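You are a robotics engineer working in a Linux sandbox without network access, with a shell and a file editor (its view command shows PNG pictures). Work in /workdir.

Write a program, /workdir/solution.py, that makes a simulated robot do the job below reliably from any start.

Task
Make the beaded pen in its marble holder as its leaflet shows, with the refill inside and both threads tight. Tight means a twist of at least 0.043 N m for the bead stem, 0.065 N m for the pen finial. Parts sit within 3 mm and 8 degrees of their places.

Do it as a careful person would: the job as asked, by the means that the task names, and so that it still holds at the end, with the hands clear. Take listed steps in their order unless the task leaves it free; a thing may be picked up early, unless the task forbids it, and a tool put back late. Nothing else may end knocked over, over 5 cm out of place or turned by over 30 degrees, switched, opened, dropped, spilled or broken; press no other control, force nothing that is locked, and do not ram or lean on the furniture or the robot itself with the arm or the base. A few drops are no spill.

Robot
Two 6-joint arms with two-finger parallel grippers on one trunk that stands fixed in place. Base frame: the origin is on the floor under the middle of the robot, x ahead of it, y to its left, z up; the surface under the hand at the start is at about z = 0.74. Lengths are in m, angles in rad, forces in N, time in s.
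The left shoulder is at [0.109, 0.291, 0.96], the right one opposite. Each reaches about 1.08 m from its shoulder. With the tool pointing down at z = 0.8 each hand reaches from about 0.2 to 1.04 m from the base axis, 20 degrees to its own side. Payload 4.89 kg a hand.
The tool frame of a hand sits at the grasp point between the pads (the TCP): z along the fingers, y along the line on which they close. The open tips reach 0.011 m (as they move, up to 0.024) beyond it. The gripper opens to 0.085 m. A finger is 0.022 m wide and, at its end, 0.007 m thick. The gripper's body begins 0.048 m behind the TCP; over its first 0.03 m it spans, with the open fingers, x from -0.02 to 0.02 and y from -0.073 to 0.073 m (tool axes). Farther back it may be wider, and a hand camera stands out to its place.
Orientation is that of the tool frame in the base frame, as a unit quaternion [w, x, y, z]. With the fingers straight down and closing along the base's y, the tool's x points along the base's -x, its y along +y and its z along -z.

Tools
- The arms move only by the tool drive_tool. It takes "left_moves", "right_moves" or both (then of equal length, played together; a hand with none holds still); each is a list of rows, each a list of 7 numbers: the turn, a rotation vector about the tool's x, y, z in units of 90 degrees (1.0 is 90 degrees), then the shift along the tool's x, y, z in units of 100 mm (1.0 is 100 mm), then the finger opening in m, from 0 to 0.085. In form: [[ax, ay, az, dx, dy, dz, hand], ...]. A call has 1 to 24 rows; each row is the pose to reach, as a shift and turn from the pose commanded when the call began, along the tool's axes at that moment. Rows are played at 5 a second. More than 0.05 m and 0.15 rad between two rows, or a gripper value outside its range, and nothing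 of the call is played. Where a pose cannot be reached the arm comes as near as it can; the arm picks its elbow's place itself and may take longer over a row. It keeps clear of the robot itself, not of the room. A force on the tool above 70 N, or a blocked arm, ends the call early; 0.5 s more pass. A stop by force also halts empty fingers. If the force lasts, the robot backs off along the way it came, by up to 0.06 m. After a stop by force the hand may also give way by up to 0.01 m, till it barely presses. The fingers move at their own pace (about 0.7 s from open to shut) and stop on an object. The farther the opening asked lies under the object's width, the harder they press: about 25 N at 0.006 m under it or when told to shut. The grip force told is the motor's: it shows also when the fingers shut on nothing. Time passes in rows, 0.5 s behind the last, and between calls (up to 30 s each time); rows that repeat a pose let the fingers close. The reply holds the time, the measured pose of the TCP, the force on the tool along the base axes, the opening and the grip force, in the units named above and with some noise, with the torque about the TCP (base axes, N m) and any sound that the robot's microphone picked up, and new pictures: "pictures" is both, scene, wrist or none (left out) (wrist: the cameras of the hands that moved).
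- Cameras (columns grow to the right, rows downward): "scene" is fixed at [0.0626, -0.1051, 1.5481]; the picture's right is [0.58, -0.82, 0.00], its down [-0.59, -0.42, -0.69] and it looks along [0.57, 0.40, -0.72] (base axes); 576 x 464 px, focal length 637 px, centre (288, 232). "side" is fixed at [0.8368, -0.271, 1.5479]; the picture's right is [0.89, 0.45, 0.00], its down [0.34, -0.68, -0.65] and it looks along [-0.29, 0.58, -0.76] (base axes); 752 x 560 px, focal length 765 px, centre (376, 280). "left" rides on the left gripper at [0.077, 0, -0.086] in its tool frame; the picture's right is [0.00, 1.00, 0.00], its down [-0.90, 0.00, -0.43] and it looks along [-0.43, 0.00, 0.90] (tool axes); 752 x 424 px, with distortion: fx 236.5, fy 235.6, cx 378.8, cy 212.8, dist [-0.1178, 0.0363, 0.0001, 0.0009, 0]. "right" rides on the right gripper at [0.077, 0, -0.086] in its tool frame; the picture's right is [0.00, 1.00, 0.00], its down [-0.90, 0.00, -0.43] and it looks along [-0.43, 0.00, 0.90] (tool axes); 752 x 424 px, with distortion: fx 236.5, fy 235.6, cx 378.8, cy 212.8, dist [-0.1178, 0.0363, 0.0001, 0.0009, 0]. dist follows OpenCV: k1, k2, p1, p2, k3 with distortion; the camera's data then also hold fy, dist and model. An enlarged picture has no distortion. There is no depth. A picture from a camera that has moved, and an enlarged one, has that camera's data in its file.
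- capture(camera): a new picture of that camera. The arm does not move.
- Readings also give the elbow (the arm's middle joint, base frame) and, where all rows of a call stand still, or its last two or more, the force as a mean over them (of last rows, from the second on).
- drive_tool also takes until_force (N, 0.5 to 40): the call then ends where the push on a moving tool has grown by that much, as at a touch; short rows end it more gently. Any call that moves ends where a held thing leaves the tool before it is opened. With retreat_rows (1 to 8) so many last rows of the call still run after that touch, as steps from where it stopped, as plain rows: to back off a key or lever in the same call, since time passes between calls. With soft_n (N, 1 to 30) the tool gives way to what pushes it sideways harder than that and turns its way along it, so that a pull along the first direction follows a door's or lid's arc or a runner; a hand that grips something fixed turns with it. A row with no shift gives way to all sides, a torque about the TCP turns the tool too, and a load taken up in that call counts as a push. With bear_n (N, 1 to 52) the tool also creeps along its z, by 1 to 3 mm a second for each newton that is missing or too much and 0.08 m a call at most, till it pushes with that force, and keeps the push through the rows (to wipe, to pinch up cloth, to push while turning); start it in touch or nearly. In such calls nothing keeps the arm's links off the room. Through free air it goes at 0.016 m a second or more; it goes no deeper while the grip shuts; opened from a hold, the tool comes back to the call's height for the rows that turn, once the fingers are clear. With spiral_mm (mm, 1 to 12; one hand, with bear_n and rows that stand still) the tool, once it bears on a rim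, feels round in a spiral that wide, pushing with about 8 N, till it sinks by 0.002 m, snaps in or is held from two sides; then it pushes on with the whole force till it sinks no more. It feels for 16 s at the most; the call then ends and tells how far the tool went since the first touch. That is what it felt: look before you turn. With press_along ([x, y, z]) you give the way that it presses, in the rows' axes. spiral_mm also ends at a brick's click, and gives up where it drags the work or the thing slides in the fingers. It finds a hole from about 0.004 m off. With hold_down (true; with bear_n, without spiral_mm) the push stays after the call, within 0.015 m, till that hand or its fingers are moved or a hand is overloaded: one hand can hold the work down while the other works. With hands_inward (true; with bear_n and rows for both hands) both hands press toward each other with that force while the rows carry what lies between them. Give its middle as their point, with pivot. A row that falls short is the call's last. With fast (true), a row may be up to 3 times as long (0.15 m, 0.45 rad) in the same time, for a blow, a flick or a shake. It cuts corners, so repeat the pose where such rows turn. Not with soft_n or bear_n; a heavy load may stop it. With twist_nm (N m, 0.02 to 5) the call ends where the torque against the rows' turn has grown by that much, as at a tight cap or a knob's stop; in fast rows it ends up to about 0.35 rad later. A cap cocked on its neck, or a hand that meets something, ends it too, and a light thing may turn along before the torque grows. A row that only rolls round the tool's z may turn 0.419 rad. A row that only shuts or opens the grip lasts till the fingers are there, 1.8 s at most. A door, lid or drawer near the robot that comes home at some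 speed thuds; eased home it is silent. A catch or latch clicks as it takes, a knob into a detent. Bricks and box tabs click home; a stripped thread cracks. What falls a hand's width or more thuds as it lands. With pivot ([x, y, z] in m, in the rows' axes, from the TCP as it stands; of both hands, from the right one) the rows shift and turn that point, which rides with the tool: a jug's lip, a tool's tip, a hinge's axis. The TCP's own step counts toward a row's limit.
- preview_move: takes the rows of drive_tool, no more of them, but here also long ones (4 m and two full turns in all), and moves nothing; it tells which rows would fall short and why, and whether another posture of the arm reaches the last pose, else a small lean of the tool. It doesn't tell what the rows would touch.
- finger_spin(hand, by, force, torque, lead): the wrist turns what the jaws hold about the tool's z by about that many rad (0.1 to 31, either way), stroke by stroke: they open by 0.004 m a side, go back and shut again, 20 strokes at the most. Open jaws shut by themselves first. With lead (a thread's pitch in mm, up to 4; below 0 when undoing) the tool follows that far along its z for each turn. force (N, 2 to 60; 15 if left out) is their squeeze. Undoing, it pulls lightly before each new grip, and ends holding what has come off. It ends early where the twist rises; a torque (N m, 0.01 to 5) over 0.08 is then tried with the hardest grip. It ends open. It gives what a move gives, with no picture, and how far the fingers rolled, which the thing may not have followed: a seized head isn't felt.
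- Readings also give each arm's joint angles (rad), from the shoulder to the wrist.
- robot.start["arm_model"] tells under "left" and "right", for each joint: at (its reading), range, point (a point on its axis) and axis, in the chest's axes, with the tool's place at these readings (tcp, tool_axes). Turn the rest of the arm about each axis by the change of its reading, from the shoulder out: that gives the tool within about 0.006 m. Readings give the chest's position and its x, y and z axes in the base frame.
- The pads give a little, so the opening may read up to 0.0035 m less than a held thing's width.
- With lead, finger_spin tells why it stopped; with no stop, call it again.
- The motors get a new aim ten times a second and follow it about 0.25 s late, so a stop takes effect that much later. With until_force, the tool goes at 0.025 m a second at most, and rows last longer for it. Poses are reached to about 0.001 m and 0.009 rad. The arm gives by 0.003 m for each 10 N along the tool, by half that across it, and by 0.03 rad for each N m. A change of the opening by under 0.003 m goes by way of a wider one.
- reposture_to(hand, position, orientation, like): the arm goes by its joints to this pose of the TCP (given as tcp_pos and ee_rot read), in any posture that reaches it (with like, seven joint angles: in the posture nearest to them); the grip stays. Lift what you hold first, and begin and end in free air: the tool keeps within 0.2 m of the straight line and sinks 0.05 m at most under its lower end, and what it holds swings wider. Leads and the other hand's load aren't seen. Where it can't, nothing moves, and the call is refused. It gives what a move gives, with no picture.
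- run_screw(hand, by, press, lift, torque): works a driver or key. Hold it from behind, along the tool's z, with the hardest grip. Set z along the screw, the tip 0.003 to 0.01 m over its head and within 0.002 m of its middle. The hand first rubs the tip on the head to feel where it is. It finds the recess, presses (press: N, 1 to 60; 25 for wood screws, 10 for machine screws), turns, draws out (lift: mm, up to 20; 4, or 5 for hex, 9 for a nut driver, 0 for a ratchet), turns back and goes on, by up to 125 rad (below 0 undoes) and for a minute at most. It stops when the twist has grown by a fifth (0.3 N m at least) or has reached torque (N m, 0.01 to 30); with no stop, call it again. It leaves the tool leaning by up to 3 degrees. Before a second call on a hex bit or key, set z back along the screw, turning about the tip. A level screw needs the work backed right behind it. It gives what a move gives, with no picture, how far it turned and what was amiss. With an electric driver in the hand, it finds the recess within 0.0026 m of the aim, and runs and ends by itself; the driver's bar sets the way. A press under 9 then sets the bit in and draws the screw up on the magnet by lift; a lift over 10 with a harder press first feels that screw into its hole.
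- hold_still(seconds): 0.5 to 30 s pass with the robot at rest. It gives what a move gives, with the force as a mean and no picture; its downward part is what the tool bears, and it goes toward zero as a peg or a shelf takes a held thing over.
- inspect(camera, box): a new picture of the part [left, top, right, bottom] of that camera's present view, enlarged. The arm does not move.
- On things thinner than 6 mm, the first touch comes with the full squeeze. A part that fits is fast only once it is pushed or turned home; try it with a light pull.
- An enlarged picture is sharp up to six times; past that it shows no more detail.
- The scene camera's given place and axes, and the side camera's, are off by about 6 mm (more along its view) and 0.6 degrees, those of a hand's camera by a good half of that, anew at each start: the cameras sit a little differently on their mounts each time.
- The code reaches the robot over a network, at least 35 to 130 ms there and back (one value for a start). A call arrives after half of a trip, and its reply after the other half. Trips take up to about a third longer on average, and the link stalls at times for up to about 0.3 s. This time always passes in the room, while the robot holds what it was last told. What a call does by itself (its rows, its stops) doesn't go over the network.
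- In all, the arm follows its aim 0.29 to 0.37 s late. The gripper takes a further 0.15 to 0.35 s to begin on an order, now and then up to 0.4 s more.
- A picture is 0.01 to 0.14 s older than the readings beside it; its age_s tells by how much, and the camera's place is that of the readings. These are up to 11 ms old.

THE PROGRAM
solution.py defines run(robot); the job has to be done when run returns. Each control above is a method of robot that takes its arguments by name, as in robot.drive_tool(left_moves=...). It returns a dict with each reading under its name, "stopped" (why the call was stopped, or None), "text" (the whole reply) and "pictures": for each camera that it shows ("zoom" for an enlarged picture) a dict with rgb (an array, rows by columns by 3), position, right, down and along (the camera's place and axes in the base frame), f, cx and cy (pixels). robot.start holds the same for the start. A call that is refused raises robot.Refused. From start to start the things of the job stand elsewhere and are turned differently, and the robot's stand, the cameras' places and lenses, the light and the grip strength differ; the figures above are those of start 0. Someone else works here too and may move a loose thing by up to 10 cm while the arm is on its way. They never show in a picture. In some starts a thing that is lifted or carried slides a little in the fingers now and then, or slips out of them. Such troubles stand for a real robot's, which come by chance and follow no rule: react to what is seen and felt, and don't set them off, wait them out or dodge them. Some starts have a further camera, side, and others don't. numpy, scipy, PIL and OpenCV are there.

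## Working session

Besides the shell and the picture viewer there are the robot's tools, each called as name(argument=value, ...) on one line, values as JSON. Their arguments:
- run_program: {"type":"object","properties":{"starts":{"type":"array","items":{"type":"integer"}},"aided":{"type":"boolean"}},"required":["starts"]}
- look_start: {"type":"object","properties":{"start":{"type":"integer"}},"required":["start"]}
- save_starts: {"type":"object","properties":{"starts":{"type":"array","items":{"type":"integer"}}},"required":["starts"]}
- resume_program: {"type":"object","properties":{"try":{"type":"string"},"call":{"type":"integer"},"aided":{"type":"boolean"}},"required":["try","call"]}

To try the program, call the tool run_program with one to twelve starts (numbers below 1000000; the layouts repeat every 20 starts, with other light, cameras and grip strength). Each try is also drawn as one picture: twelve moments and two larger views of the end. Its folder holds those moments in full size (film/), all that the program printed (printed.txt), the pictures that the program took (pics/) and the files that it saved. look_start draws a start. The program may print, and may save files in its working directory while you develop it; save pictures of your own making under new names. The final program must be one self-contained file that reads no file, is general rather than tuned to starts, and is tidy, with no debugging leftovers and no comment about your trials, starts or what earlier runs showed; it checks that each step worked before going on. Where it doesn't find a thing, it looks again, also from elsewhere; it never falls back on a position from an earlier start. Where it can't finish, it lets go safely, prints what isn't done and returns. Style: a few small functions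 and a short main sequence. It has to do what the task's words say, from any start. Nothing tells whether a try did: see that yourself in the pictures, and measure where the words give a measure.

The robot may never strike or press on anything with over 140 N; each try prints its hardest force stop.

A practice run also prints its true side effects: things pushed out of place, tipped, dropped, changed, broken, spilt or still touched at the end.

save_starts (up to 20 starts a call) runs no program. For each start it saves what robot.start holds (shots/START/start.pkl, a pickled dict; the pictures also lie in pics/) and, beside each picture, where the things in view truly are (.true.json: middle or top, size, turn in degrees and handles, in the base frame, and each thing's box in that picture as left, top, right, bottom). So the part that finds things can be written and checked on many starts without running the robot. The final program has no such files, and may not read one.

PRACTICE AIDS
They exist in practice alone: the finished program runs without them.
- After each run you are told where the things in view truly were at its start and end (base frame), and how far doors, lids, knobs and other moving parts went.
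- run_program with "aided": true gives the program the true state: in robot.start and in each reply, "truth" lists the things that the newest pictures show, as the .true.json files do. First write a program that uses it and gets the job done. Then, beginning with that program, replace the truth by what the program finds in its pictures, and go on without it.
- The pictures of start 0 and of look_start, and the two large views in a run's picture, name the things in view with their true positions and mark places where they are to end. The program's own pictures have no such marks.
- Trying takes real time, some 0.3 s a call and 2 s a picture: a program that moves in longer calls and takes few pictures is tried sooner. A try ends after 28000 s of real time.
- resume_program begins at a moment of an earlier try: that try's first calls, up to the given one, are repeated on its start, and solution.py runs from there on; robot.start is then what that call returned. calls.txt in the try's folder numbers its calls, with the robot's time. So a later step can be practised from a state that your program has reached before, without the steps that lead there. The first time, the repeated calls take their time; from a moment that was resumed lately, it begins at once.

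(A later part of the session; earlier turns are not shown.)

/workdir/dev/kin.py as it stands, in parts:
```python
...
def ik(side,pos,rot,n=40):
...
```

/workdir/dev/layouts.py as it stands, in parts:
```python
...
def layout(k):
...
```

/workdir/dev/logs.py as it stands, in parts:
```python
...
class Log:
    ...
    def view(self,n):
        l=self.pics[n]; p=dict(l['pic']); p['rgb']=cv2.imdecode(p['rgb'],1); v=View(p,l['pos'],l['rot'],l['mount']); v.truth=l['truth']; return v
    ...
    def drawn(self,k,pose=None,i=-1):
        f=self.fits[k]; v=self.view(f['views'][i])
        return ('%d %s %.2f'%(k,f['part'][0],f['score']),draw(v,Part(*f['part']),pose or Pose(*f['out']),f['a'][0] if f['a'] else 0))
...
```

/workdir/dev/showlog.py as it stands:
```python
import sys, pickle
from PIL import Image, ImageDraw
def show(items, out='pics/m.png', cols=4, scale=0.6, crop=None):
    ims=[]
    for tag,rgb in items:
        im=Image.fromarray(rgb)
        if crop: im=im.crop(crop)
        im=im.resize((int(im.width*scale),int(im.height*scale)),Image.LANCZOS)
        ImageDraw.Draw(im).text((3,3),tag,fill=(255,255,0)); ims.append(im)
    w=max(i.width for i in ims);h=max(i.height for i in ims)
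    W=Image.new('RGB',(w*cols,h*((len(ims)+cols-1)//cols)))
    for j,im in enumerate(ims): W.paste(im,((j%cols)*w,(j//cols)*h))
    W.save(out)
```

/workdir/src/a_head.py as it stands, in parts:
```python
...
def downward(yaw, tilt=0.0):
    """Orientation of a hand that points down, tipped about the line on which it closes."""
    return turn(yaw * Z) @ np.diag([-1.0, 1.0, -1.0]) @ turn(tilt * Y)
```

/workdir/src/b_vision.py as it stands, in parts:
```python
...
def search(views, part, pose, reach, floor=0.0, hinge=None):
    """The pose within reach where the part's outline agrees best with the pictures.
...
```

```bash
cd /workdir && for s in 1 3 4; do echo == $s; awk '/<take finial -> True/{f=1} f{print} /<screw_on_finial/{exit}' runs/015_start$s/trace.txt | cut -c1-200; done
```

```text
== 1
 352.0 <take finial -> True
 353.7    #265 drive l 4 [837.4 203.6 963.5] F [1.0, 0.4, 0.1] Tz 0.0 -0.03 w 0.0142 g 44.9 
 357.7    #266 drive l 17 [735.7 230.  965.1] F [0.0, -0.4, -0.1] Tz -0.02 -0.03 w 0.0142 g 44.8 
 361.2    #267 drive r 10 [659.2 154.5 864.5] F [-0.6, 0.1, 0.3] Tz -0.02 -0.01 w 0.0397 g 0.0 
 362.4    #268 drive r 2 [696.9 192.1 814.8] F [-0.5, 0.6, -0.2] Tz 0.0 -0.01 w 0.0397 g 0.0 
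 365.6    #269 drive r 5 [728.6 223.  805.7] F [0.5, -0.9, 0.7] Tz -0.03 0.02 w 0.0397 g 0.1 
 366.5    #270 drive r 1 [728.6 223.  805.7] F [0.2, -0.1, 0.9] Tz 0.02 0.01 w 0.0397 g 0.0 
 367.9    #271 drive r 1 [728.  223.1 805.7] F [-1.2, 0.4, 0.3] Tz -0.03 0.0 w 0.0112 g 44.7 
 368.7    #272 drive l 1 [735.1 230.1 965. ] F [0.2, -0.2, 0.9] Tz -0.02 0.06 w 0.0142 g 45.0 
 369.6    #273 drive l 1 [735.3 230.  964.1] F [-0.1, -0.3, 0.5] Tz -0.03 0.02 w 0.0142 g 44.7 
 371.1    #275 drive l 4 [735.1 229.9 964.3] F [-0.7, 0.0, -0.6] Tz 0.01 0.05 w 0.0142 g 44.7 
 371.1 FIT 58 pic [68, 69] pen score 0.82 moved [ 5.8 -3.6  0. ] foot [740.9 226.3 740. ] top [738.4 231.6 919.9] lean 1.9 truth [0.737, 0.231, 0.869] 1 [0.817, 0.92]
 371.1 FIT 59 pic [70] finial score 0.75 moved [ 0.1 -0.3  0. ] foot [734.2 230.5 939. ] top [733.9 231.  953. ] lean 2.4 truth [0.735, 0.23, 0.946] 0 [0.939, 0.953]
 373.8    #278 drive l 2 [738.9 230.6 947.3] F [-0.4, 0.3, 0.1] Tz 0.01 0.06 w 0.0142 g 45.2 
 375.1    #279 drive l 3 [738.3 230.8 942.9] F [-0.2, -0.3, 0.7] Tz 0.01 0.03 w 0.0142 g 45.4 stopped in row 3 (left hand): the force on the tool changed 
 375.1 <lower_into -> 0.0023
 376.5    #280 drive l 1 [738.6 230.6 942.9] F [-0.2, 0.7, -0.1] Tz 0.0 -0.01 w 0.0142 g 15.7 
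 379.5    #281 drive l 12 [738.6 231.1 942.6] F [-0.4, 0.1, -0.1] Tz 0.01 0.02 w 0.0142 g 16.2 
 380.8    #282 drive l 1 [738.5 231.1 942.6] F [-0.3, 0.6, -0.6] Tz -0.01 0.05 w 0.0222 g 0.1 
 384.0    #283 drive l 13 [738.6 230.5 944. ] F [-0.3, 0.5, -0.3] Tz 0.0 0.02 w 0.0222 g 0.0 
 385.4    #284 drive l 1 [738.6 230.7 944. ] F [0.1, 0.8, -0.7] Tz -0.01 0.0 w 0.0131 g 12.0 
 388.7    #285 drive l 13 [739.1 231.6 943.1] F [-0.1, -0.1, 1.8] Tz -0.02 -0.02 w 0.0131 g 12.6 
 389.9    #286 drive l 1 [738.8 231.3 941.9] F [0.5, 0.9, -0.6] Tz -0.01 0.0 w 0.0214 g 0.1 
 393.1    #287 drive l 13 [739.1 230.6 941.9] F [0.1, -0.3, -0.5] Tz 0.01 0.02 w 0.0214 g 0.0 
 394.4    #288 drive l 1 [739.2 230.5 942.1] F [-0.3, 0.2, 0.1] Tz 0.01 -0.01 w 0.0142 g 13.4 
 397.6    #289 drive l 13 [738.8 231.5 941.9] F [0.3, 1.2, 0.2] Tz 0.0 -0.04 w 0.0142 g 12.7 
 398.8    #290 drive l 1 [738.8 231.5 941.9] F [-0.3, 0.6, -0.6] Tz 0.03 0.01 w 0.0217 g 0.1 
 402.3    #291 drive l 13 [738.  231.2 941.9] F [0.0, 0.4, -0.4] Tz 0.0 0.01 w 0.0217 g 0.0 
 403.6    #292 drive l 1 [738.  231.4 942. ] F [-0.1, 0.1, 0.4] Tz 0.01 0.01 w 0.0142 g 13.3 
 406.8    #293 drive l 13 [738.4 231.  941.4] F [-0.4, 0.6, -0.8] Tz 0.03 -0.02 w 0.0142 g 12.4 
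 408.0    #294 drive l 1 [738.4 231.  941.4] F [0.2, 0.2, -0.4] Tz 0.0 0.02 w 0.022 g 0.0 
 411.3    #295 drive l 13 [738.2 231.1 941.1] F [-0.1, -0.4, 1.0] Tz 0.0 0.03 w 0.022 g 0.0 
 412.5    #296 drive l 1 [738.2 231.1 941.1] F [-0.3, 0.0, 0.0] Tz -0.02 0.0 w 0.0139 g 11.3 
 415.7    #297 drive l 13 [739.  231.6 940.9] F [-1.4, -0.1, -0.1] Tz 0.0 -0.03 w 0.0139 g 11.4 
 417.1    #298 drive l 1 [739.  231.4 940.9] F [0.2, -0.4, -0.2] Tz 0.0 0.02 w 0.0222 g 0.1 
 420.3    #299 drive l 13 [738.7 230.8 940.9] F [0.6, 0.2, 0.0] Tz -0.01 0.01 w 0.0222 g 0.1 
 421.5    #300 drive l 1 [738.7 230.9 940.9] F [0.4, 0.5, 0.0] Tz -0.02 -0.02 w 0.0138 g 12.4 
 424.8    #301 drive l 13 [738.  230.7 940.5] F [-0.1, 1.1, 0.2] Tz -0.02 -0.01 w 0.0135 g 12.3 
 426.0    #302 drive l 1 [738.2 230.7 940.6] F [-0.6, -1.2, 0.9] Tz -0.01 -0.02 w 0.0221 g 0.1 
 429.4    #303 drive l 13 [739.4 230.9 941. ] F [0.3, -0.1, 0.4] Tz -0.03 0.02 w 0.0221 g 0.0 
 431.2    #304 drive l 1 [738.9 230.9 940.3] F [-0.6, -0.5, 0.0] Tz 0.01 0.0 w 0.0139 g 13.5 
 434.4    #305 drive l 13 [738.7 230.9 939.8] F [-0.5, 1.2, 0.2] Tz -0.01 -0.06 w 0.0139 g 13.3 
 435.6    #306 drive l 1 [738.7 230.9 939.8] F [-0.2, -0.5, 0.0] Tz 0.05 -0.04 w 0.0226 g 0.1 
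 438.9    #307 drive l 13 [739.  231.6 939.4] F [0.0, -0.3, 0.8] Tz -0.06 0.04 w 0.0226 g 0.1 
 440.3    #308 drive l 1 [738.9 231.5 939.5] F [0.7, 0.2, -0.4] Tz -0.01 0.0 w 0.0136 g 12.3 
 444.1    #309 drive l 13 [738.2 231.1 940.3] F [-1.3, 0.9, 0.6] Tz 0.06 -0.09 w 0.0142 g 17.8 
 445.4    #310 drive l 1 [738.2 231.1 940.3] F [-0.1, 0.8, -1.4] Tz -0.01 0.02 w 0.0219 g 0.1 
 448.6    #311 drive l 13 [738.5 231.3 939.8] F [-0.1, 0.2, 0.0] Tz -0.04 -0.01 w 0.0219 g 0.2 
 449.8    #312 drive l 1 [738.5 231.3 939.5] F [0.3, 0.7, -0.7] Tz 0.0 -0.02 w 0.0135 g 12.3 
 453.1    #313 drive l 13 [739.1 231.8 939.1] F [-0.1, 1.1, -0.6] Tz 0.05 -0.07 w 0.0142 g 16.4 
 454.3    #314 drive l 1 [739.2 231.8 938.9] F [-1.2, 0.7, 0.0] Tz 0.0 0.02 w 0.0223 g 0.0 
 456.3    #315 drive l 7 [739.6 231.4 938.8] F [-0.4, -0.8, -0.5] Tz 0.01 0.02 w 0.0223 g 0.1 
 457.6    #316 drive l 1 [739.3 231.5 938.9] F [0.4, 0.9, 0.0] Tz 0.0 0.01 w 0.0141 g 44.6 
 458.4    #317 drive l 1 [739.3 231.5 938.9] F [0.1, -0.9, 0.4] Tz 0.23 -0.25 w 0.0141 g 44.9 
 458.4 <twist -> 0.239
 459.2    #318 drive l 1 [739.3 231.5 938.9] F [-0.9, 0.4, 0.2] Tz 0.25 -0.22 w 0.0141 g 44.3 
 459.2 <twist -> 0.239
 460.1    #319 drive l 1 [739.3 231.5 938.9] F [-0.3, -0.7, -0.7] Tz 0.27 -0.23 w 0.0141 g 44.6 
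 460.1 <twist -> 0.2478
 460.1 <tighten -> True
 461.3    #320 drive l 1 [739.3 231.5 938.9] F [0.2, -0.3, 0.6] Tz 0.01 0.01 w 0.0296 g 0.0 
 462.3    #321 drive l 2 [738.3 230.7 974.1] F [0.4, 0.4, 0.1] Tz 0.01 0.03 w 0.0296 g 0.0 
 463.6    #322 drive r 1 [728.1 222.9 805.7] F [-0.5, 0.8, -0.3] Tz 0.02 -0.01 w 0.0401 g 0.0 
 465.0    #323 drive r 4 [679.3 174.6 819.3] F [-0.4, -1.0, 0.6] Tz -0.02 0.0 w 0.0401 g 0.0 
 467.8    #324 drive r 11 [ 560.8 -220.1 1000.4] F [0.9, -0.3, -1.0] Tz -0.01 -0.02 w 0.0401 g 0.0 
 467.8 FIT 60 pic [71] finial score 0.67 moved [-6.4 -1.1  0.1] foot [728.6 228.8 740.1] top [740.1 234.6 927.2] lean 3.9 truth [0.739, 0.234, 0.92] 2 [0.913, 0.928]
 467.8 <screw_on_finial -> True
== 3
 373.2 <take finial -> True
 374.8    #266 drive l 4 [449.9  63.7 965.3] F [-0.2, -0.1, 0.0] Tz 0.02 -0.01 w 0.0138 g 28.5 
 376.5    #267 drive l 5 [536.3 232.2 963. ] F [0.2, -0.7, -0.2] Tz 0.01 0.04 w 0.0138 g 29.0 
 379.1    #268 drive r 9 [472.5 143.9 864.5] F [-0.7, 1.0, 0.4] Tz -0.04 -0.01 w 0.0406 g 0.0 
 380.2    #269 drive r 2 [504.3 184.3 813.2] F [-0.3, -0.2, 0.3] Tz -0.01 0.01 w 0.0406 g 0.0 
 383.1    #270 drive r 5 [529.9 222.6 804.9] F [0.3, 0.4, 0.8] Tz 0.0 0.02 w 0.0406 g 0.1 
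 384.1    #271 drive r 1 [529.9 222.6 805.2] F [0.2, 1.4, 0.3] Tz 0.01 -0.03 w 0.0406 g 0.1 
 385.6    #272 drive r 1 [529.9 222.5 805.2] F [0.0, -0.2, 0.2] Tz 0.01 -0.01 w 0.0112 g 28.7 
 386.6    #273 drive l 1 [535.7 230.4 964.3] F [-1.1, 0.9, -0.9] Tz 0.01 0.01 w 0.0138 g 28.4 
 387.5    #274 drive l 1 [534.9 229.9 963.1] F [0.1, -0.2, 0.1] Tz 0.0 0.01 w 0.0138 g 29.0 
 389.2    #276 drive l 4 [534.9 229.9 964.2] F [0.2, -0.8, -0.6] Tz -0.02 -0.01 w 0.0138 g 28.6 
 389.2 FIT 56 pic [66, 67] pen score 0.78 moved [ 0.7  1.7 -0. ] foot [536.  231.6 740. ] top [536.4 231.9 920. ] lean 0.2 truth [0.536, 0.231, 0.869] 1 [0.817, 0.92]
 389.2 FIT 57 pic [68] finial score 0.74 moved [ 0.1 -0.3  0. ] foot [536.  228.7 939.7] top [536.  228.7 953.7] lean 0.1 truth [0.537, 0.228, 0.947] 0 [0.94, 0.954]
 391.9    #279 drive l 2 [535.1 232.2 948. ] F [0.2, 0.2, 0.2] Tz -0.02 0.0 w 0.0138 g 28.8 
 392.9    #280 drive l 1 [535.9 232.6 948.2] F [-0.1, -0.2, 0.5] Tz 0.02 0.03 w 0.0138 g 28.6 
 393.8    #281 drive l 1 [535.2 233.4 948.1] F [0.6, -0.3, 0.8] Tz 0.0 0.0 w 0.0138 g 28.5 
 395.3    #282 drive l 3 [534.9 233.1 942.3] F [0.7, -0.1, 0.5] Tz -0.02 -0.03 w 0.0138 g 28.3 stopped in row 3 (left hand): the force on the tool changed 
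 395.3 <lower_into -> 0.0022
 396.9    #283 drive l 1 [535.  233.  942.4] F [0.2, 0.3, -0.1] Tz 0.01 0.05 w 0.0138 g 10.1 
 400.1    #284 drive l 12 [535.4 231.5 941.7] F [0.5, -0.7, 2.7] Tz 0.01 -0.03 w 0.0132 g 9.3 
 401.4    #285 drive l 1 [535.5 233.  940.4] F [-0.1, 0.7, -0.3] Tz 0.02 -0.03 w 0.0222 g 0.0 
 404.7    #286 drive l 13 [534.7 233.  941.7] F [0.1, 0.4, -0.3] Tz 0.0 0.02 w 0.0222 g 0.1 
 406.1    #287 drive l 1 [534.7 233.2 941.8] F [-0.3, -0.4, 0.4] Tz 0.0 0.0 w 0.0141 g 8.8 
 409.5    #288 drive l 13 [534.6 232.7 940.7] F [1.2, -2.2, 0.4] Tz 0.02 0.04 w 0.0132 g 9.6 
 410.9    #289 drive l 1 [534.7 232.5 940.6] F [0.0, 0.1, 0.0] Tz 0.0 0.0 w 0.0221 g 0.1 
 414.3    #290 drive l 13 [535.7 232.8 940.9] F [0.6, -0.4, 0.4] Tz 0.0 0.0 w 0.0221 g 0.1 
 415.6    #291 drive l 1 [535.8 232.7 940.9] F [-0.4, -1.2, 0.4] Tz 0.01 0.01 w 0.0141 g 10.6 
 419.0    #292 drive l 13 [535.4 232.7 940.5] F [1.6, -0.5, 0.3] Tz 0.0 0.0 w 0.013 g 9.1 
 420.8    #293 drive l 1 [534.8 232.7 940.3] F [0.3, 0.4, 0.0] Tz 0.01 0.0 w 0.0218 g 0.0 
 424.1    #294 drive l 13 [535.  232.7 940.2] F [-0.3, -0.9, 0.6] Tz -0.03 0.01 w 0.0218 g 0.0 
 425.5    #295 drive l 1 [535.1 232.7 940.2] F [-0.1, 0.7, 0.8] Tz 0.0 0.0 w 0.0139 g 8.2 
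 428.9    #296 drive l 13 [536.6 232.7 939.8] F [-0.1, -2.1, -0.2] Tz 0.02 -0.03 w 0.0131 g 6.6 
 430.2    #297 drive l 1 [536.6 232.7 939.7] F [0.7, 0.3, 0.1] Tz -0.02 0.02 w 0.0219 g 0.1 
 433.6    #298 drive l 13 [536.3 232.3 939.2] F [0.9, 0.4, 0.5] Tz 0.04 0.01 w 0.0219 g 0.1 
 435.1    #299 drive l 1 [536.2 232.3 939.2] F [-0.9, 0.7, 0.1] Tz -0.01 0.0 w 0.0142 g 8.7 
 438.4    #300 drive l 13 [535.8 232.5 939. ] F [1.5, -0.6, 0.2] Tz 0.03 0.03 w 0.0132 g 7.0 
 439.8    #301 drive l 1 [534.8 233.4 938.9] F [0.3, 0.1, 0.1] Tz 0.04 -0.02 w 0.0217 g 0.1 
 443.2    #302 drive l 13 [534.8 233.4 938.8] F [-0.2, -0.5, -0.4] Tz 0.01 0.02 w 0.0217 g 0.0 
 444.5    #303 drive l 1 [534.7 233.3 938.8] F [-0.3, -0.2, 0.4] Tz -0.03 0.02 w 0.0139 g 8.0 
 447.9    #304 drive l 13 [535.3 233.  938.5] F [0.9, -1.9, -0.1] Tz 0.04 0.03 w 0.0133 g 7.1 
 449.2    #305 drive l 1 [535.3 233.1 938.5] F [-0.1, -0.2, -1.0] Tz -0.02 -0.02 w 0.022 g 0.1 
 452.7    #306 drive l 13 [535.7 232.6 938.4] F [-0.5, 0.3, 0.1] Tz 0.0 0.02 w 0.022 g 0.0 
 454.0    #307 drive l 1 [535.7 232.6 938.4] F [0.2, 0.0, -0.2] Tz -0.01 0.04 w 0.0139 g 11.1 
 457.6    #308 drive l 13 [536.2 233.2 937.7] F [0.5, -2.2, -0.2] Tz 0.0 0.01 w 0.013 g 9.1 
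 458.9    #309 drive l 1 [535.8 233.4 937.8] F [-0.1, 0.3, 0.7] Tz 0.03 0.0 w 0.0222 g 0.2 
 462.2    #310 drive l 13 [534.7 232.6 938.4] F [-0.1, -0.6, -0.2] Tz 0.0 -0.01 w 0.0222 g 0.0 
 463.6    #311 drive l 1 [534.8 232.6 938.3] F [-0.1, 0.4, -0.4] Tz -0.01 -0.01 w 0.0143 g 8.6 
 467.7    #312 drive l 13 [535.  232.8 938. ] F [1.7, -1.3, -0.3] Tz 0.03 0.01 w 0.0143 g 10.8 
 469.0    #313 drive l 1 [534.8 233.1 938. ] F [-1.3, 0.1, -0.6] Tz 0.01 0.02 w 0.0216 g 0.0 
 472.5    #314 drive l 13 [535.2 233.1 937.1] F [0.0, 0.3, -0.2] Tz -0.01 -0.01 w 0.0216 g 0.1 
 473.8    #315 drive l 1 [535.1 233.  937.1] F [-0.2, -0.3, -0.3] Tz 0.03 0.02 w 0.0131 g 6.0 
 477.2    #316 drive l 13 [534.7 232.6 937.2] F [1.4, -0.9, 0.4] Tz 0.06 -0.05 w 0.014 g 10.2 
 478.6    #317 drive l 1 [534.4 233.4 937.3] F [-0.4, 0.3, -0.2] Tz -0.03 0.0 w 0.0213 g 0.1 
 480.8    #318 drive l 7 [535.4 233.1 937.2] F [0.2, -0.5, 1.1] Tz -0.03 0.03 w 0.0213 g 0.0 
 482.3    #319 drive l 1 [535.4 232.8 937.4] F [-1.3, -2.1, 1.0] Tz 0.0 -0.01 w 0.0137 g 28.9 
 483.3    #320 drive l 1 [535.3 232.4 937.5] F [1.0, -1.7, 0.8] Tz 0.11 -0.12 w 0.0137 g 28.9 
 483.3 <twist -> 0.1195
 484.2    #321 drive l 1 [535.3 232.4 937.5] F [0.8, -1.7, -0.3] Tz 0.14 -0.09 w 0.0137 g 29.4 
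 484.2 <twist -> 0.1217
 485.2    #322 drive l 1 [535.3 232.4 937.5] F [0.2, -1.7, 1.5] Tz 0.08 -0.09 w 0.0137 g 29.2 
 485.2 <twist -> 0.091
 485.2 <tighten -> True
 486.5    #323 drive l 1 [535.1 233.2 937.5] F [-1.1, 0.8, 0.6] Tz -0.02 0.01 w 0.0296 g 0.0 
 487.7    #324 drive l 2 [535.1 231.7 974.7] F [-0.7, -0.2, 0.3] Tz 0.0 -0.02 w 0.0296 g 0.0 
 489.2    #325 drive r 1 [529.8 222.3 805.2] F [0.8, -1.0, 0.7] Tz -0.04 0.0 w 0.0406 g 0.1 
 490.8    #326 drive r 4 [489.5 167.5 819.6] F [-0.4, -0.2, 0.5] Tz 0.02 -0.01 w 0.0406 g 0.1 
 493.5    #327 drive r 10 [ 557.7 -220.9 1000.3] F [0.3, 0.0, 0.5] Tz 0.03 0.02 w 0.0406 g 0.1 
 493.5 FIT 58 pic [69] finial score 0.57 moved [8.7 0.1 0.2] foot [544.  229.9 740.2] top [532.5 231.3 927.3] lean 3.5 truth [0.537, 0.231, 0.92] 1 [0.913, 0.928]
 493.5 <screw_on_finial -> False
== 4
 352.9 <take finial -> True
 354.4    #267 drive l 4 [550.8 121.6 965. ] F [0.4, -0.2, 0.0] Tz -0.03 0.02 w 0.0133 g 26.5 
 356.6    #268 drive l 8 [634.9 229.7 964.5] F [-0.6, 0.8, 0.5] Tz -0.01 0.02 w 0.0133 g 26.7 
 359.1    #269 drive r 9 [563.2 149.6 864.2] F [0.1, 0.3, 1.4] Tz -0.03 0.03 w 0.0403 g 0.0 
 360.2    #270 drive r 2 [599.8 188.9 813.6] F [0.5, -0.6, -0.3] Tz -0.02 0.04 w 0.0403 g 0.1 
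 362.7    #271 drive r 5 [628.2 222.7 804.9] F [0.9, 0.5, -0.1] Tz 0.01 -0.02 w 0.0403 g 0.0 
 363.6    #272 drive r 1 [628.2 222.6 804.9] F [0.2, -0.8, 0.8] Tz -0.04 0.04 w 0.0403 g 0.0 
 365.0    #273 drive r 1 [628.4 222.3 805. ] F [0.2, -0.4, -0.1] Tz 0.0 0.02 w 0.011 g 27.2 
 365.9    #274 drive l 1 [635.1 229.1 964.5] F [-0.9, 0.0, 0.4] Tz 0.0 0.0 w 0.0133 g 26.4 
 366.7    #275 drive l 1 [635.7 229.9 965.5] F [0.9, 0.3, 0.8] Tz 0.01 -0.01 w 0.0133 g 27.0 
 368.3    #277 drive l 4 [635.7 229.9 965.5] F [0.2, -1.0, 0.1] Tz -0.02 0.02 w 0.0133 g 26.8 
 368.3 FIT 56 pic [66, 67] pen score 0.82 moved [-4.7 -0.8  0. ] foot [630.2 229.  740. ] top [635.7 230.6 920. ] lean 1.8 truth [0.636, 0.23, 0.869] 0 [0.817, 0.92]
 368.3 FIT 57 pic [68] finial score 0.75 moved [-0.2  0.3  0. ] foot [635.  230.7 939.7] top [634.7 230.8 953.7] lean 1.1 truth [0.635, 0.23, 0.947] 1 [0.94, 0.954]
 371.0    #280 drive l 2 [636.2 229.9 948.2] F [0.1, 0.4, 0.7] Tz 0.0 0.02 w 0.0133 g 26.6 
 372.4    #281 drive l 3 [636.3 229.9 943.5] F [-0.8, 0.3, 1.4] Tz -0.02 -0.02 w 0.0133 g 26.8 stopped in row 3 (left hand): the force on the tool changed 
 372.4 <lower_into -> 0.0022
 373.8    #282 drive l 1 [636.1 229.8 943.5] F [0.3, 0.4, -0.1] Tz 0.01 0.01 w 0.0133 g 11.4 
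 376.9    #283 drive l 12 [636.4 229.9 943. ] F [-0.5, 0.5, -0.6] Tz -0.02 -0.02 w 0.0133 g 11.6 
 378.2    #284 drive l 1 [636.4 229.8 943. ] F [0.5, 0.7, 0.6] Tz -0.01 -0.02 w 0.0216 g 0.0 
 381.4    #285 drive l 13 [636.3 229.7 943.1] F [0.1, 1.4, -0.8] Tz -0.01 -0.01 w 0.0216 g 0.0 
 382.7    #286 drive l 1 [636.3 229.7 943.1] F [-0.2, 0.3, -0.3] Tz -0.02 -0.02 w 0.0141 g 11.8 
 386.0    #287 drive l 13 [636.7 229.5 942.5] F [-1.2, 1.8, 0.5] Tz 0.03 -0.02 w 0.0133 g 10.7 
 387.4    #288 drive l 1 [636.5 229.6 942.5] F [0.0, -0.4, 0.2] Tz 0.03 -0.01 w 0.0221 g 0.0 
 390.7    #289 drive l 13 [636.9 229.8 942.3] F [0.6, 0.6, 0.2] Tz -0.02 -0.03 w 0.0221 g 0.0 
 392.0    #290 drive l 1 [636.8 229.7 942.4] F [0.4, 0.1, 0.0] Tz 0.01 -0.01 w 0.014 g 11.4 
 395.2    #291 drive l 13 [636.4 230.2 942.1] F [0.2, 0.2, -1.1] Tz 0.01 -0.02 w 0.014 g 11.9 
 396.5    #292 drive l 1 [636.4 230.1 942.1] F [-0.1, 0.3, 0.7] Tz -0.02 0.03 w 0.021 g 0.1 
 399.8    #293 drive l 13 [636.4 230.1 942.1] F [0.1, -1.1, 0.1] Tz 0.0 0.0 w 0.021 g 0.0 
 401.0    #294 drive l 1 [636.4 230.1 942.2] F [-0.4, 0.0, 0.4] Tz -0.01 0.03 w 0.014 g 12.1 
 404.3    #295 drive l 13 [636.9 229.8 941.6] F [-1.1, 1.2, -0.4] Tz 0.05 -0.05 w 0.014 g 12.1 
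 405.9    #296 drive l 1 [636.9 229.8 941.7] F [-0.2, -0.1, 0.2] Tz -0.01 -0.02 w 0.0213 g 0.1 
 409.2    #297 drive l 13 [636.2 229.4 941.5] F [0.0, 0.8, -0.2] Tz 0.0 0.03 w 0.0213 g 0.0 
 410.5    #298 drive l 1 [636.5 229.4 941.7] F [-0.3, -0.2, -0.5] Tz 0.0 -0.01 w 0.0138 g 8.3 
 413.7    #299 drive l 13 [636.6 230.2 941.3] F [0.0, 0.8, 0.2] Tz 0.01 0.01 w 0.0138 g 9.9 
 415.0    #300 drive l 1 [636.6 230.2 941.3] F [0.6, -0.6, 0.0] Tz 0.0 0.02 w 0.0208 g 0.1 
 418.3    #301 drive l 13 [636.5 230.1 941.3] F [1.1, 0.2, -0.9] Tz -0.01 0.0 w 0.0208 g 0.0 
 419.6    #302 drive l 1 [636.5 230.1 941.3] F [0.3, 0.3, 0.1] Tz 0.0 -0.01 w 0.0139 g 12.2 
 422.8    #303 drive l 13 [636.9 230.1 940.9] F [-1.8, 1.3, -0.3] Tz -0.01 -0.07 w 0.0137 g 12.2 
 424.5    #304 drive l 1 [636.9 230.  940.9] F [1.1, 0.4, 0.2] Tz 0.01 0.02 w 0.0213 g 0.0 
 427.8    #305 drive l 13 [636.9 230.1 940.3] F [0.3, 0.5, 0.1] Tz -0.02 0.0 w 0.0213 g 0.0 
 429.0    #306 drive l 1 [637.  230.  940.3] F [0.0, -0.4, 0.7] Tz 0.03 0.0 w 0.014 g 11.1 
 432.3    #307 drive l 13 [636.7 230.  939.8] F [-0.7, 1.0, 0.3] Tz -0.01 -0.03 w 0.014 g 11.4 
 433.5    #308 drive l 1 [636.8 230.1 939.8] F [-0.5, 0.1, -0.5] Tz 0.05 -0.01 w 0.0214 g 0.2 
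 436.8    #309 drive l 13 [636.6 230.1 940.4] F [0.6, 0.1, 0.5] Tz 0.03 0.0 w 0.0214 g 0.0 
 438.1    #310 drive l 1 [636.6 230.1 940.6] F [-0.5, 0.4, -0.3] Tz 0.03 0.01 w 0.0135 g 7.5 
 441.3    #311 drive l 13 [636.4 230.  939.4] F [-0.7, 0.5, 0.8] Tz 0.05 -0.02 w 0.0139 g 11.4 
 442.8    #312 drive l 1 [636.3 230.  939.4] F [0.0, -0.5, -0.2] Tz 0.02 -0.01 w 0.0212 g 0.0 
 446.1    #313 drive l 13 [636.4 230.1 939.3] F [0.1, -0.1, 0.2] Tz 0.03 -0.01 w 0.0212 g 0.1 
 447.4    #314 drive l 1 [636.4 230.1 939.3] F [0.9, 0.8, 0.3] Tz 0.0 0.0 w 0.0138 g 12.3 
 450.6    #315 drive l 13 [636.5 229.8 939.1] F [-1.0, 1.6, -0.3] Tz 0.06 -0.07 w 0.0141 g 13.8 
 452.3    #316 drive l 1 [636.4 229.8 939. ] F [0.4, 0.2, 0.0] Tz 0.03 -0.03 w 0.0211 g 0.1 
 454.3    #317 drive l 7 [636.7 230.  939.5] F [-0.3, -0.2, 0.2] Tz 0.0 -0.04 w 0.0217 g 0.0 
 455.6    #318 drive l 1 [636.7 230.1 939.5] F [-0.6, 0.0, 0.9] Tz 0.01 -0.02 w 0.0136 g 27.6 
 456.4    #319 drive l 1 [636.7 230.2 939.5] F [0.5, 0.4, 0.3] Tz 0.12 -0.12 w 0.0136 g 26.6 
 456.4 <twist -> 0.1196
 457.3    #320 drive l 1 [636.7 230.1 939.5] F [0.5, 0.7, -0.1] Tz 0.09 -0.13 w 0.0136 g 27.1 
 457.3 <twist -> 0.1085
 458.2    #321 drive l 1 [636.7 230.1 939.5] F [-0.4, 0.8, 0.4] Tz 0.1 -0.1 w 0.0136 g 26.9 
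 458.2 <twist -> 0.104
 458.2 <tighten -> True
 459.4    #322 drive l 1 [636.6 230.1 939.5] F [0.5, 0.4, -0.4] Tz 0.0 -0.03 w 0.0297 g 0.1 
 460.5    #323 drive l 2 [636.7 230.  975.1] F [0.5, -0.1, 0.3] Tz 0.01 0.0 w 0.0297 g 0.1 
 462.0    #324 drive r 1 [628.6 222.2 805.2] F [-0.3, -0.4, -0.4] Tz 0.0 -0.02 w 0.0405 g 0.0 
 463.4    #325 drive r 4 [583.8 170.5 818.7] F [0.3, 0.3, 0.4] Tz -0.02 -0.01 w 0.0405 g 0.1 
 466.1    #326 drive r 10 [ 560.7 -220.7 1000.8] F [-0.8, -0.7, 1.2] Tz -0.05 0.01 w 0.0405 g 0.0 
 466.1 FIT 58 pic [69] finial score 0.62 moved [-6.3 -0.4  0.1] foot [628.6 229.4 740.1] top [639.3 230.  927.3] lean 3.3 truth [0.638, 0.23, 0.92] 1 [0.913, 0.928]
 466.1 <screw_on_finial -> False
```

```bash
cd /workdir && cat dev/logs.py && cat dev/layouts.py | head -40 && cat dev/kin.py && cat runs/015_start1/printed.txt | head -30
```

```text
import sys,pickle,time; sys.path.insert(0,'/workdir/dev')
exec(''.join(open('/workdir/src/'+f).read() for f in sorted(__import__('os').listdir('/workdir/src')) if f.endswith('.py') and f[0]<'z'))
from showlog import show
np.set_printoptions(precision=2,suppress=True,linewidth=190)
class Log:
    def __init__(self,run):
        import glob
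        self.dir=glob.glob(f'/workdir/runs/{run}*')[0]
        d=pickle.load(open(self.dir+'/log.pkl','rb')); self.pics,self.fits=d['pics'],d['fits']
    def view(self,n):
        l=self.pics[n]; p=dict(l['pic']); p['rgb']=cv2.imdecode(p['rgb'],1); v=View(p,l['pos'],l['rot'],l['mount']); v.truth=l['truth']; return v
    def refit(self,k,**kw):
        f=self.fits[k]; return locate([self.view(n) for n in f['views']],Part(*f['part']),Pose(*f['guess']),f['reach'],*f['a'],**{**f['k'],**kw})
    def drawn(self,k,pose=None,i=-1):
        f=self.fits[k]; v=self.view(f['views'][i])
        return ('%d %s %.2f'%(k,f['part'][0],f['score']),draw(v,Part(*f['part']),pose or Pose(*f['out']),f['a'][0] if f['a'] else 0))
def draw(v,part,pose,floor=0,img=None):
    img=v.rgb.copy() if img is None else img
    for p in v.project(outline(v,part,pose,floor)[0]): cv2.circle(img,tuple(np.round(p).astype(int).tolist()),1,(0,255,0),-1)
    return img
import json,glob,pickle,numpy as np
def layout(k):
    out=[]
    items=[]
    for f in glob.glob(f'/workdir/shots/{k%20}/pics/*.true.json'):
        d=json.load(open(f)); items+= d if isinstance(d,list) else d.get('things',d.get('truth'))
    for f in glob.glob(f'/workdir/runs/010_start1{k%20:02d}/log.pkl'):
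        items+=pickle.load(open(f,'rb'))[0]['truth']
    for t in items:
        if 'centre' not in t: continue
        if not any(o['name']==t['name'] and np.linalg.norm(np.subtract(o['centre'],t['centre']))<.01 for o in out): out.append(t)
    return out
if __name__=='__main__':
    for k in range(20):
        L=layout(k); print(k,len(L),[t['centre'] for t in L if 'holder' in t['name']],sum(('bead' in t['name'] and 'stem' not in t['name']) or 'finial' in t['name'] for t in L),[t['centre'] for t in L if 'block' in t['name']])
import pickle, numpy as np
from scipy.spatial.transform import Rotation as Rot
from scipy.optimize import least_squares
s=pickle.load(open('shots/0/start.pkl','rb'))
def fk(side,q):
    m=s['arm_model'][side]
    R=np.eye(3); t=np.zeros(3); pts=[]
    for i in range(7):
        a=np.array(m['axis'][i]); p=np.array(m['point'][i])
        pts.append(R@p+t+[0,0,.96])
        if np.linalg.norm(a)==0: continue
        Q=Rot.from_rotvec(a/np.linalg.norm(a)*(q[i]-m['at'][i])).as_matrix()
        t=t+R@(p-Q@p); R=R@Q
    return R@np.array(m['tcp'])+t+[0,0,.96], R@np.array(m['tool_axes']).T, np.array(pts)
def ik(side,pos,rot,n=40):
    m=s['arm_model'][side]; rg=np.array(m['range']); idx=[0,1,3,4,5,6]; out=[]
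    rng=np.random.default_rng(0)
    for k in range(n):
        def f(x):
            q=np.zeros(7); q[idx]=x; p,R,_=fk(side,q)
            return np.r_[p-pos,0.2*Rot.from_matrix(R@rot.T).as_rotvec()]
        r=least_squares(f,rng.uniform(rg[idx,0],rg[idx,1]),bounds=(rg[idx,0],rg[idx,1]))
        if r.cost<1e-8:
            q=np.zeros(7); q[idx]=r.x
            if not any(np.allclose(q,o,atol=.02) for o in out): out.append(q)
    return out
def side_rot(az,dip):
    z=np.array([np.cos(az)*np.cos(dip),np.sin(az)*np.cos(dip),-np.sin(dip)])
    y=np.array([np.sin(az),-np.cos(az),0]); return np.c_[np.cross(y,z),y,z]
if __name__=='__main__':
    np.set_printoptions(precision=3,suppress=True,linewidth=160)
    print(side_rot(1.1,.26))
    for pos in ([.53,.23,.805],[.85,.26,.805],[.5,-.1,.95]):
        for az in (55,75):
            for q in ik('right',np.array(pos),side_rot(np.radians(az),np.radians(15)),25):
                if abs(q[0])<1.8: print(pos,az,q,'elbow',fk('right',q)[2][3],'w1',fk('right',q)[2][4],'w2',fk('right',q)[2][5])
Done.
sim 468 s, real 1091 s, 72 pictures
```

```bash
cd /workdir && cat dev/showlog.py | head -30; sed -n 14,45p runs/015_start1/trace.txt | cut -c1-220; cat > /tmp/a.py <<'E'
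import sys; sys.path.insert(0,'/workdir/dev')
from logs import *
ims=[]
for s in (1,3,4):
    L=Log(f'015_start{s}')
    k=[i for i,f in enumerate(L.fits) if f['by']=='shows_on_pen'][-1]
    ims.append(L.drawn(k)); ims.append(('raw',L.view(L.fits[k]['views'][0]).rgb))
show(ims,'/workdir/pics/fin.png',cols=2) if 'cols' in show.__code__.co_varnames else show(ims,'/workdir/pics/fin.png')
E
python3 /tmp/a.py
```

```text
import sys, pickle
from PIL import Image, ImageDraw
def show(items, out='pics/m.png', cols=4, scale=0.6, crop=None):
    ims=[]
    for tag,rgb in items:
        im=Image.fromarray(rgb)
        if crop: im=im.crop(crop)
        im=im.resize((int(im.width*scale),int(im.height*scale)),Image.LANCZOS)
        ImageDraw.Draw(im).text((3,3),tag,fill=(255,255,0)); ims.append(im)
    w=max(i.width for i in ims);h=max(i.height for i in ims)
    W=Image.new('RGB',(w*cols,h*((len(ims)+cols-1)//cols)))
    for j,im in enumerate(ims): W.paste(im,((j%cols)*w,(j//cols)*h))
    W.save(out)
  20.5 FIT 5 pic [6] holder score 0.88 moved [0.3 0.9 0. ] foot [735.  230.7 740. ] top [735.  230.7 782. ] lean 0.0 truth [0.735, 0.23, 0.761] 0 [0.74, 0.782]
  20.5 <calibrate -> True
  22.2    #15 drive l 4 [733.8 227.6 964.7] F [0.8, 0.8, -1.1] Tz -0.01 0.02 w 0.0299 g 0.1 
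  25.5    #16 drive l 13 [ 763.7  250.  1109.2] F [0.2, 0.6, 0.7] Tz 0.02 0.02 w 0.0299 g 0.0 
  25.5 <look_over_table -> 
  29.6    #18 drive l 4 [806.6 343.6 964.9] F [-0.6, 0.0, 0.1] Tz 0.02 -0.01 w 0.0299 g 0.0 
  30.6    #19 drive l 2 [805.9 343.4 906. ] F [0.2, 0.0, -0.1] Tz -0.03 0.02 w 0.0299 g 0.0 
  30.6 FIT 6 pic [8] barrel score 0.89 moved [-0.2  0.6  0. ] foot [806.3 344.5 744. ] top [806.3 344.5 822. ] lean 0.0 truth [0.806, 0.345, 0.783] 0 [0.744, 0.822]
  35.1    #21 drive l 2 [804.5 344.2 827.4] F [0.1, 0.2, 0.5] Tz 0.02 0.01 w 0.0299 g 0.1 
  35.1 FIT 7 pic [9] barrel score 0.89 moved [-0.   0.6  0. ] foot [806.3 345.1 744. ] top [806.3 345.1 822. ] lean 0.0 truth [0.806, 0.345, 0.783] 0 [0.744, 0.822]
  36.1    #23 drive l 1 [805.9 345.4 826.4] F [0.6, -0.5, 0.1] Tz 0.02 0.02 w 0.0299 g 0.0 
  37.6    #24 drive l 1 [806.  345.4 826.4] F [0.8, -0.5, 0.6] Tz 0.01 0.02 w 0.012 g 44.9 
  38.8    #25 drive l 3 [806.9 345.4 862.2] F [0.7, -0.2, -0.3] Tz 0.01 0.01 w 0.012 g 44.9 
  38.8 <take barrel -> True
  40.0    #26 drive l 3 [805.3 345.6 964.8] F [0.0, -0.6, -0.8] Tz -0.01 -0.01 w 0.012 g 44.7 
  42.3    #27 drive l 4 [736.2 229.4 966. ] F [-1.0, 0.5, -1.1] Tz 0.03 0.0 w 0.012 g 44.7 
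  43.5    #28 drive l 2 [735.1 228.2 884.6] F [-1.5, 0.3, -0.6] Tz -0.04 -0.02 w 0.012 g 45.2 
  43.5 FIT 8 pic [10] holder score 0.82 moved [-0.1 -0.2  0. ] foot [734.9 229.7 740. ] top [734.9 229.7 782. ] lean 0.0 truth [0.735, 0.23, 0.761] 0 [0.74, 0.782]
  43.5 FIT 9 pic [11] barrel score 0.82 moved [ 0.3 -0.3  0. ] foot [735.7 227.8 802.2] top [735.6 228.2 880.2] lean 0.3 truth [0.736, 0.228, 0.841] 0 [0.802, 0.881]
  44.8    #31 drive l 2 [734.2 229.1 867.7] F [-0.1, -0.8, 0.5] Tz 0.05 0.03 w 0.012 g 44.7 
  45.6    #32 drive l 1 [735.4 229.6 867.4] F [-0.3, -0.5, -0.1] Tz -0.03 0.04 w 0.012 g 44.8 
  46.5    #33 drive l 1 [734.3 231.9 867.4] F [0.9, 0.3, -1.2] Tz -0.02 0.0 w 0.012 g 44.8 
  48.4    #34 drive l 11 [734.3 231.9 850.7] F [-0.6, 0.2, -1.3] Tz 0.01 0.0 w 0.012 g 44.8 stopped in row 7 (left hand): the force on the tool changed 
  48.4 <lower_into -> 0.0137
  49.9    #35 drive l 4 [733.5 231.5 884.6] F [0.0, -0.1, -1.2] Tz 0.0 -0.01 w 0.012 g 44.6 
  50.9    #36 drive l 2 [733.3 232.8 965.9] F [-0.3, 0.6, -0.5] Tz -0.01 -0.02 w 0.012 g 44.7 
  51.7    #37 drive l 1 [734.8 229.9 964.9] F [0.5, -0.2, 0.0] Tz 0.0 -0.01 w 0.012 g 44.6 
  52.9    #38 drive l 2 [735.9 229.8 883.3] F [0.3, -0.7, -0.2] Tz 0.0 -0.02 w 0.012 g 44.5 
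  52.9 FIT 10 pic [12] holder score 0.82 moved [-0.1  1.4  0. ] foot [734.9 231.3 740. ] top [734.9 231.3 782. ] lean 0.0 truth [0.735, 0.231, 0.761] 0 [0.74, 0.782]
  52.9 FIT 11 pic [13] barrel score 0.84 moved [ 0.  -0.1  0. ] foot [736.5 229.3 800.9] top [736.3 229.8 878.9] lean 0.4 truth [0.736, 0.23, 0.84] 0 [0.801, 0.879]
  54.5    #41 drive l 2 [735.  230.5 866.9] F [0.0, -0.1, 0.2] Tz -0.04 -0.03 w 0.012 g 44.9 
  55.3    #42 drive l 1 [734.2 231.2 867. ] F [-0.4, 0.2, -0.1] Tz -0.04 0.02 w 0.012 g 44.4 
```

View /workdir/pics/fin.png

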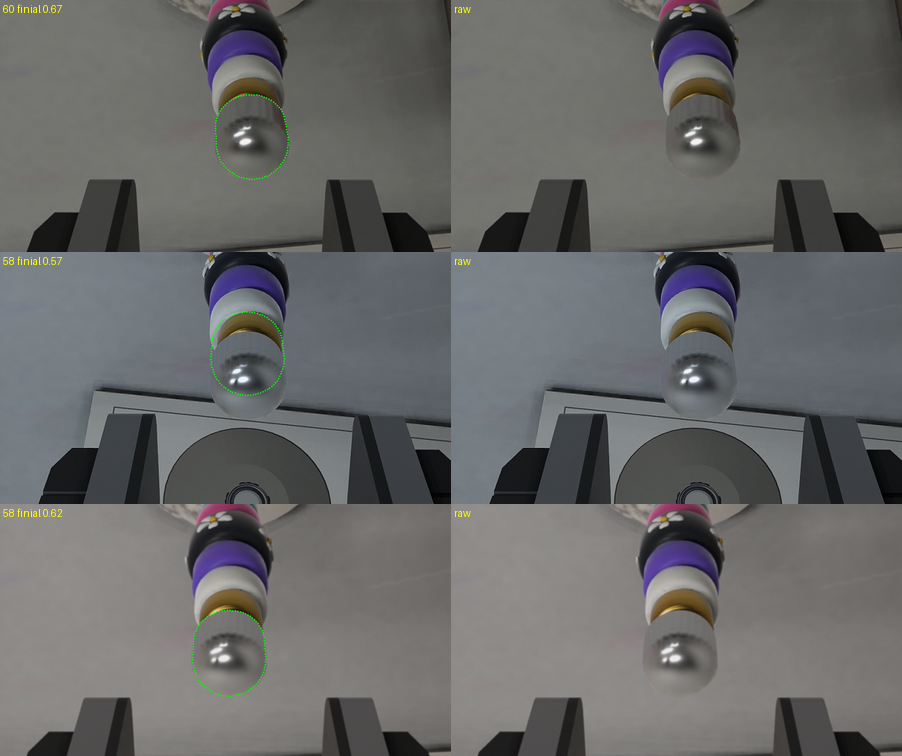

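```bash
cd /workdir && cat > /tmp/r.py <<'E'
import sys; sys.path.insert(0,'/workdir/dev')
from logs import *
import kin
m=kin.s['arm_model']['left']
print(np.round(m['range'],2).tolist()); print(np.round(m['point'],3).tolist()); print(np.round(m['axis'],2).tolist(), m['tcp'])
def ok(side,p,R): 
    qs=[q for q in kin.ik(side,np.array(p),R,6)]
    return len(qs)>0
def maxx(side,y,z,R):
    lo,hi=0.6,1.2
    for _ in range(7):
        mid=(lo+hi)/2
        if ok(side,[mid,y,z],R): lo=mid
        else: hi=mid
    return round(lo,3)
for z,t in ((1.11,0.22),(1.11,0),(0.965,0),(0.965,-0.5),(0.766,0)):
    print(z,t,[(y,maxx('left',y,z,downward(0,t))) for y in (-0.04,0.29,0.57)])
for y in (0.23,0.33):
    print('right',y,maxx('right',y,0.803,downward(np.arctan2(y+0.42,0.78)-np.pi,np.pi/2-0.2)))
E
python3 /tmp/r.py; python3 dev/layouts.py; python3 - <<'E'
import sys; sys.path.insert(0,'/workdir/dev')
from layouts import *
for k in range(20):
    L=layout(k)
    b=[(round(float(np.hypot(t['centre'][0]-0.109,t['centre'][1]-0.291)),3),t['name'][:6],t['centre'][:2]) for t in L if ('bead' in t['name'] or 'finial' in t['name'] or 'barrel' in t['name'])]
    print(k,max(b),min(b))
E
```

```text
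[[-2.97, 2.97], [-1.66, 1.95], [0.0, 0.0], [0.03, 2.86], [-1.15, 4.76], [-2.97, 2.97], [-3.05, 3.05]]
[[0.06, 0.42, 0.0], [0.109, 0.291, 0.0], [0.109, 0.291, 0.0], [0.148, 0.446, 0.415], [0.494, 0.577, 0.286], [0.54, 0.458, 0.286], [0.633, 0.494, 0.186]]
[[0.0, 0.0, -1.0], [-0.35, 0.94, 0.0], [0.0, 0.0, 0.0], [-0.35, 0.94, 0.0], [0.35, -0.94, 0.0], [0.94, 0.35, 0.0], [0.0, 0.0, 1.0]] [0.633, 0.494, 0.0437]
1.11 0.22 [(-0.04, 0.68), (0.29, 0.811), (0.57, 0.806)]
1.11 0 [(-0.04, 0.745), (0.29, 0.877), (0.57, 0.872)]
0.965 0 [(-0.04, 0.82), (0.29, 0.937), (0.57, 0.933)]
0.965 -0.5 [(-0.04, 0.947), (0.29, 1.059), (0.57, 1.059)]
0.766 0 [(-0.04, 0.862), (0.29, 0.975), (0.57, 0.97)]
right 0.23 0.6
right 0.33 0.6
0 16 [] 8 [[0.648, 0.382, 0.757]]
1 16 [] 8 []
2 17 [] 8 [[0.754, 0.334, 0.757]]
3 18 [[0.535, 0.23, 0.761]] 8 [[0.499, 0.406, 0.757]]
4 16 [[0.635, 0.23, 0.761]] 8 [[0.613, 0.407, 0.757]]
5 16 [] 8 []
6 16 [] 8 []
7 17 [[0.635, 0.33, 0.761]] 8 [[0.567, 0.459, 0.757]]
8 16 [] 8 [[0.501, 0.368, 0.757]]
9 16 [] 8 []
10 17 [[0.535, 0.23, 0.761]] 8 [[0.447, 0.346, 0.757]]
11 16 [] 8 [[0.607, 0.381, 0.757]]
12 16 [] 8 [[0.638, 0.404, 0.757]]
13 16 [] 8 []
14 18 [] 8 [[0.613, 0.451, 0.757]]
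15 16 [] 8 [[0.628, 0.363, 0.757]]
16 17 [[0.735, 0.23, 0.761]] 8 [[0.629, 0.381, 0.757]]
17 16 [] 8 [[0.537, 0.496, 0.757]]
18 16 [] 8 [[0.637, 0.329, 0.757]]
19 17 [] 8 [[0.632, 0.378, 0.757]]
0 (0.641, 'daisy ', [0.718, 0.092]) (0.371, 'brass ', [0.456, 0.16])
1 (0.742, 'white ', [0.85, 0.25]) (0.496, 'brass ', [0.601, 0.225])
2 (0.815, 'white ', [0.917, 0.186]) (0.556, 'daisy ', [0.655, 0.188])
3 (0.515, 'purple', [0.592, 0.113]) (0.235, 'pink c', [0.344, 0.299])
4 (0.637, 'pink c', [0.735, 0.172]) (0.371, 'white ', [0.48, 0.282])
5 (0.726, 'pen fi', [0.812, 0.109]) (0.44, 'teal c', [0.542, 0.215])
6 (0.655, 'white ', [0.692, -0.007]) (0.392, 'brass ', [0.5, 0.267])
7 (0.641, 'brass ', [0.736, 0.157]) (0.372, 'teal c', [0.481, 0.306])
8 (0.686, 'pink c', [0.713, -0.035]) (0.341, 'brass ', [0.424, 0.16])
9 (0.708, 'teal c', [0.807, 0.174]) (0.443, 'pink c', [0.545, 0.215])
10 (0.534, 'brass ', [0.642, 0.262]) (0.236, 'brass ', [0.331, 0.372])
11 (0.552, 'pen ba', [0.652, 0.388]) (0.29, 'purple', [0.387, 0.209])
12 (0.634, 'brass ', [0.725, 0.143]) (0.398, 'daisy ', [0.502, 0.229])
13 (0.697, 'brass ', [0.803, 0.229]) (0.504, 'white ', [0.534, 0.02])
14 (0.69, 'pink c', [0.799, 0.292]) (0.435, 'teal c', [0.519, 0.146])
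15 (0.663, 'pink c', [0.769, 0.232]) (0.412, 'white ', [0.49, 0.133])
16 (0.714, 'white ', [0.809, 0.152]) (0.457, 'daisy ', [0.566, 0.295])
17 (0.562, 'pink c', [0.669, 0.333]) (0.289, 'brass ', [0.396, 0.323])
18 (0.631, 'brass ', [0.74, 0.299]) (0.385, 'daisy ', [0.473, 0.166])
19 (0.581, 'purple', [0.69, 0.297]) (0.402, 'white ', [0.474, 0.122])
```

```bash
cd /workdir && cat > dev/inhand.py <<'E'
import sys,glob,re
for d in sorted(sum((glob.glob(f'/workdir/runs/{a}*') for a in sys.argv[1:]),[])):
    out=[];prev=''
    for l in open(d+'/trace.txt'):
        if ' FIT ' in l:
            if re.search(r'\] (pen|holder|barrel) score',prev) and prev.split()[0]==l.split()[0] and ' FIT ' in prev:
                m=re.search(r'\] ([a-z ]+) score (\S+) moved \[(.*?)\].*lean (\S+)',l)
                out.append('%s %s [%s] %s'%(m[1][:4],m[2],' '.join(m[3].split()[:2]),m[4]))
        prev=l
    print(d.split('/')[-1],' | '.join(out))
E
python3 dev/inhand.py 015
```

```text
015_start1 hold 0.83 [0. 0.1] 0.0 | barr 0.82 [0.3 -0.3] 0.3 | barr 0.84 [0. -0.1] 0.4 | refi 0.75 [-0.9 0.2] 0.6 | stem 0.64 [-0.4 0.4] 0.2 | bras 0.83 [-0.2 0.2] 1.1 | teal 0.89 [-0. 0.2] 0.9 | pink 0.87 [0. -0.1] 0.5 | dais 0.82 [-0. 0.3] 0.5 | purp 0.84 [0.1 -0.2] 0.7 | whit 0.79 [-0. 0.] 0.7 | bras 0.86 [-0. 0.3] 0.4 | fini 0.75 [0.1 -0.3] 2.4
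015_start2 hold 0.81 [-0. -0.1] 0.0
015_start3 hold 0.85 [0.5 0.5] 0.0 | barr 0.73 [-0.2 0.2] 0.3 | refi 0.52 [-0.1 0.1] 0.5 | stem 0.73 [-0.2 0.3] 0.3 | bras 0.76 [0.1 -0.3] 0.4 | teal 0.75 [0.4 -0.3] 1.7 | pink 0.70 [0.5 0.3] 1.0 | dais 0.65 [0.3 -0.4] 1.5 | purp 0.73 [0.5 0.1] 0.2 | whit 0.65 [0.5 0.1] 0.3 | bras 0.77 [0.2 -0.4] 0.0 | fini 0.74 [0.1 -0.3] 0.1
015_start4 hold 0.83 [-0.3 -0.] 0.0 | barr 0.85 [-0.4 -0.1] 0.2 | refi 0.73 [0.2 0.1] 0.3 | stem 0.71 [-0.3 0.] 0.7 | bras 0.85 [0.1 -0.1] 0.3 | teal 0.85 [-0.2 0.5] 3.1 | pink 0.88 [-0.2 0.1] 1.0 | dais 0.83 [0.3 -0.3] 0.7 | purp 0.92 [-0.1 -0.1] 0.5 | whit 0.71 [-0.9 -0.5] 1.1 | bras 0.86 [-0.1 0.1] 0.5 | fini 0.75 [-0.2 0.3] 1.1
```

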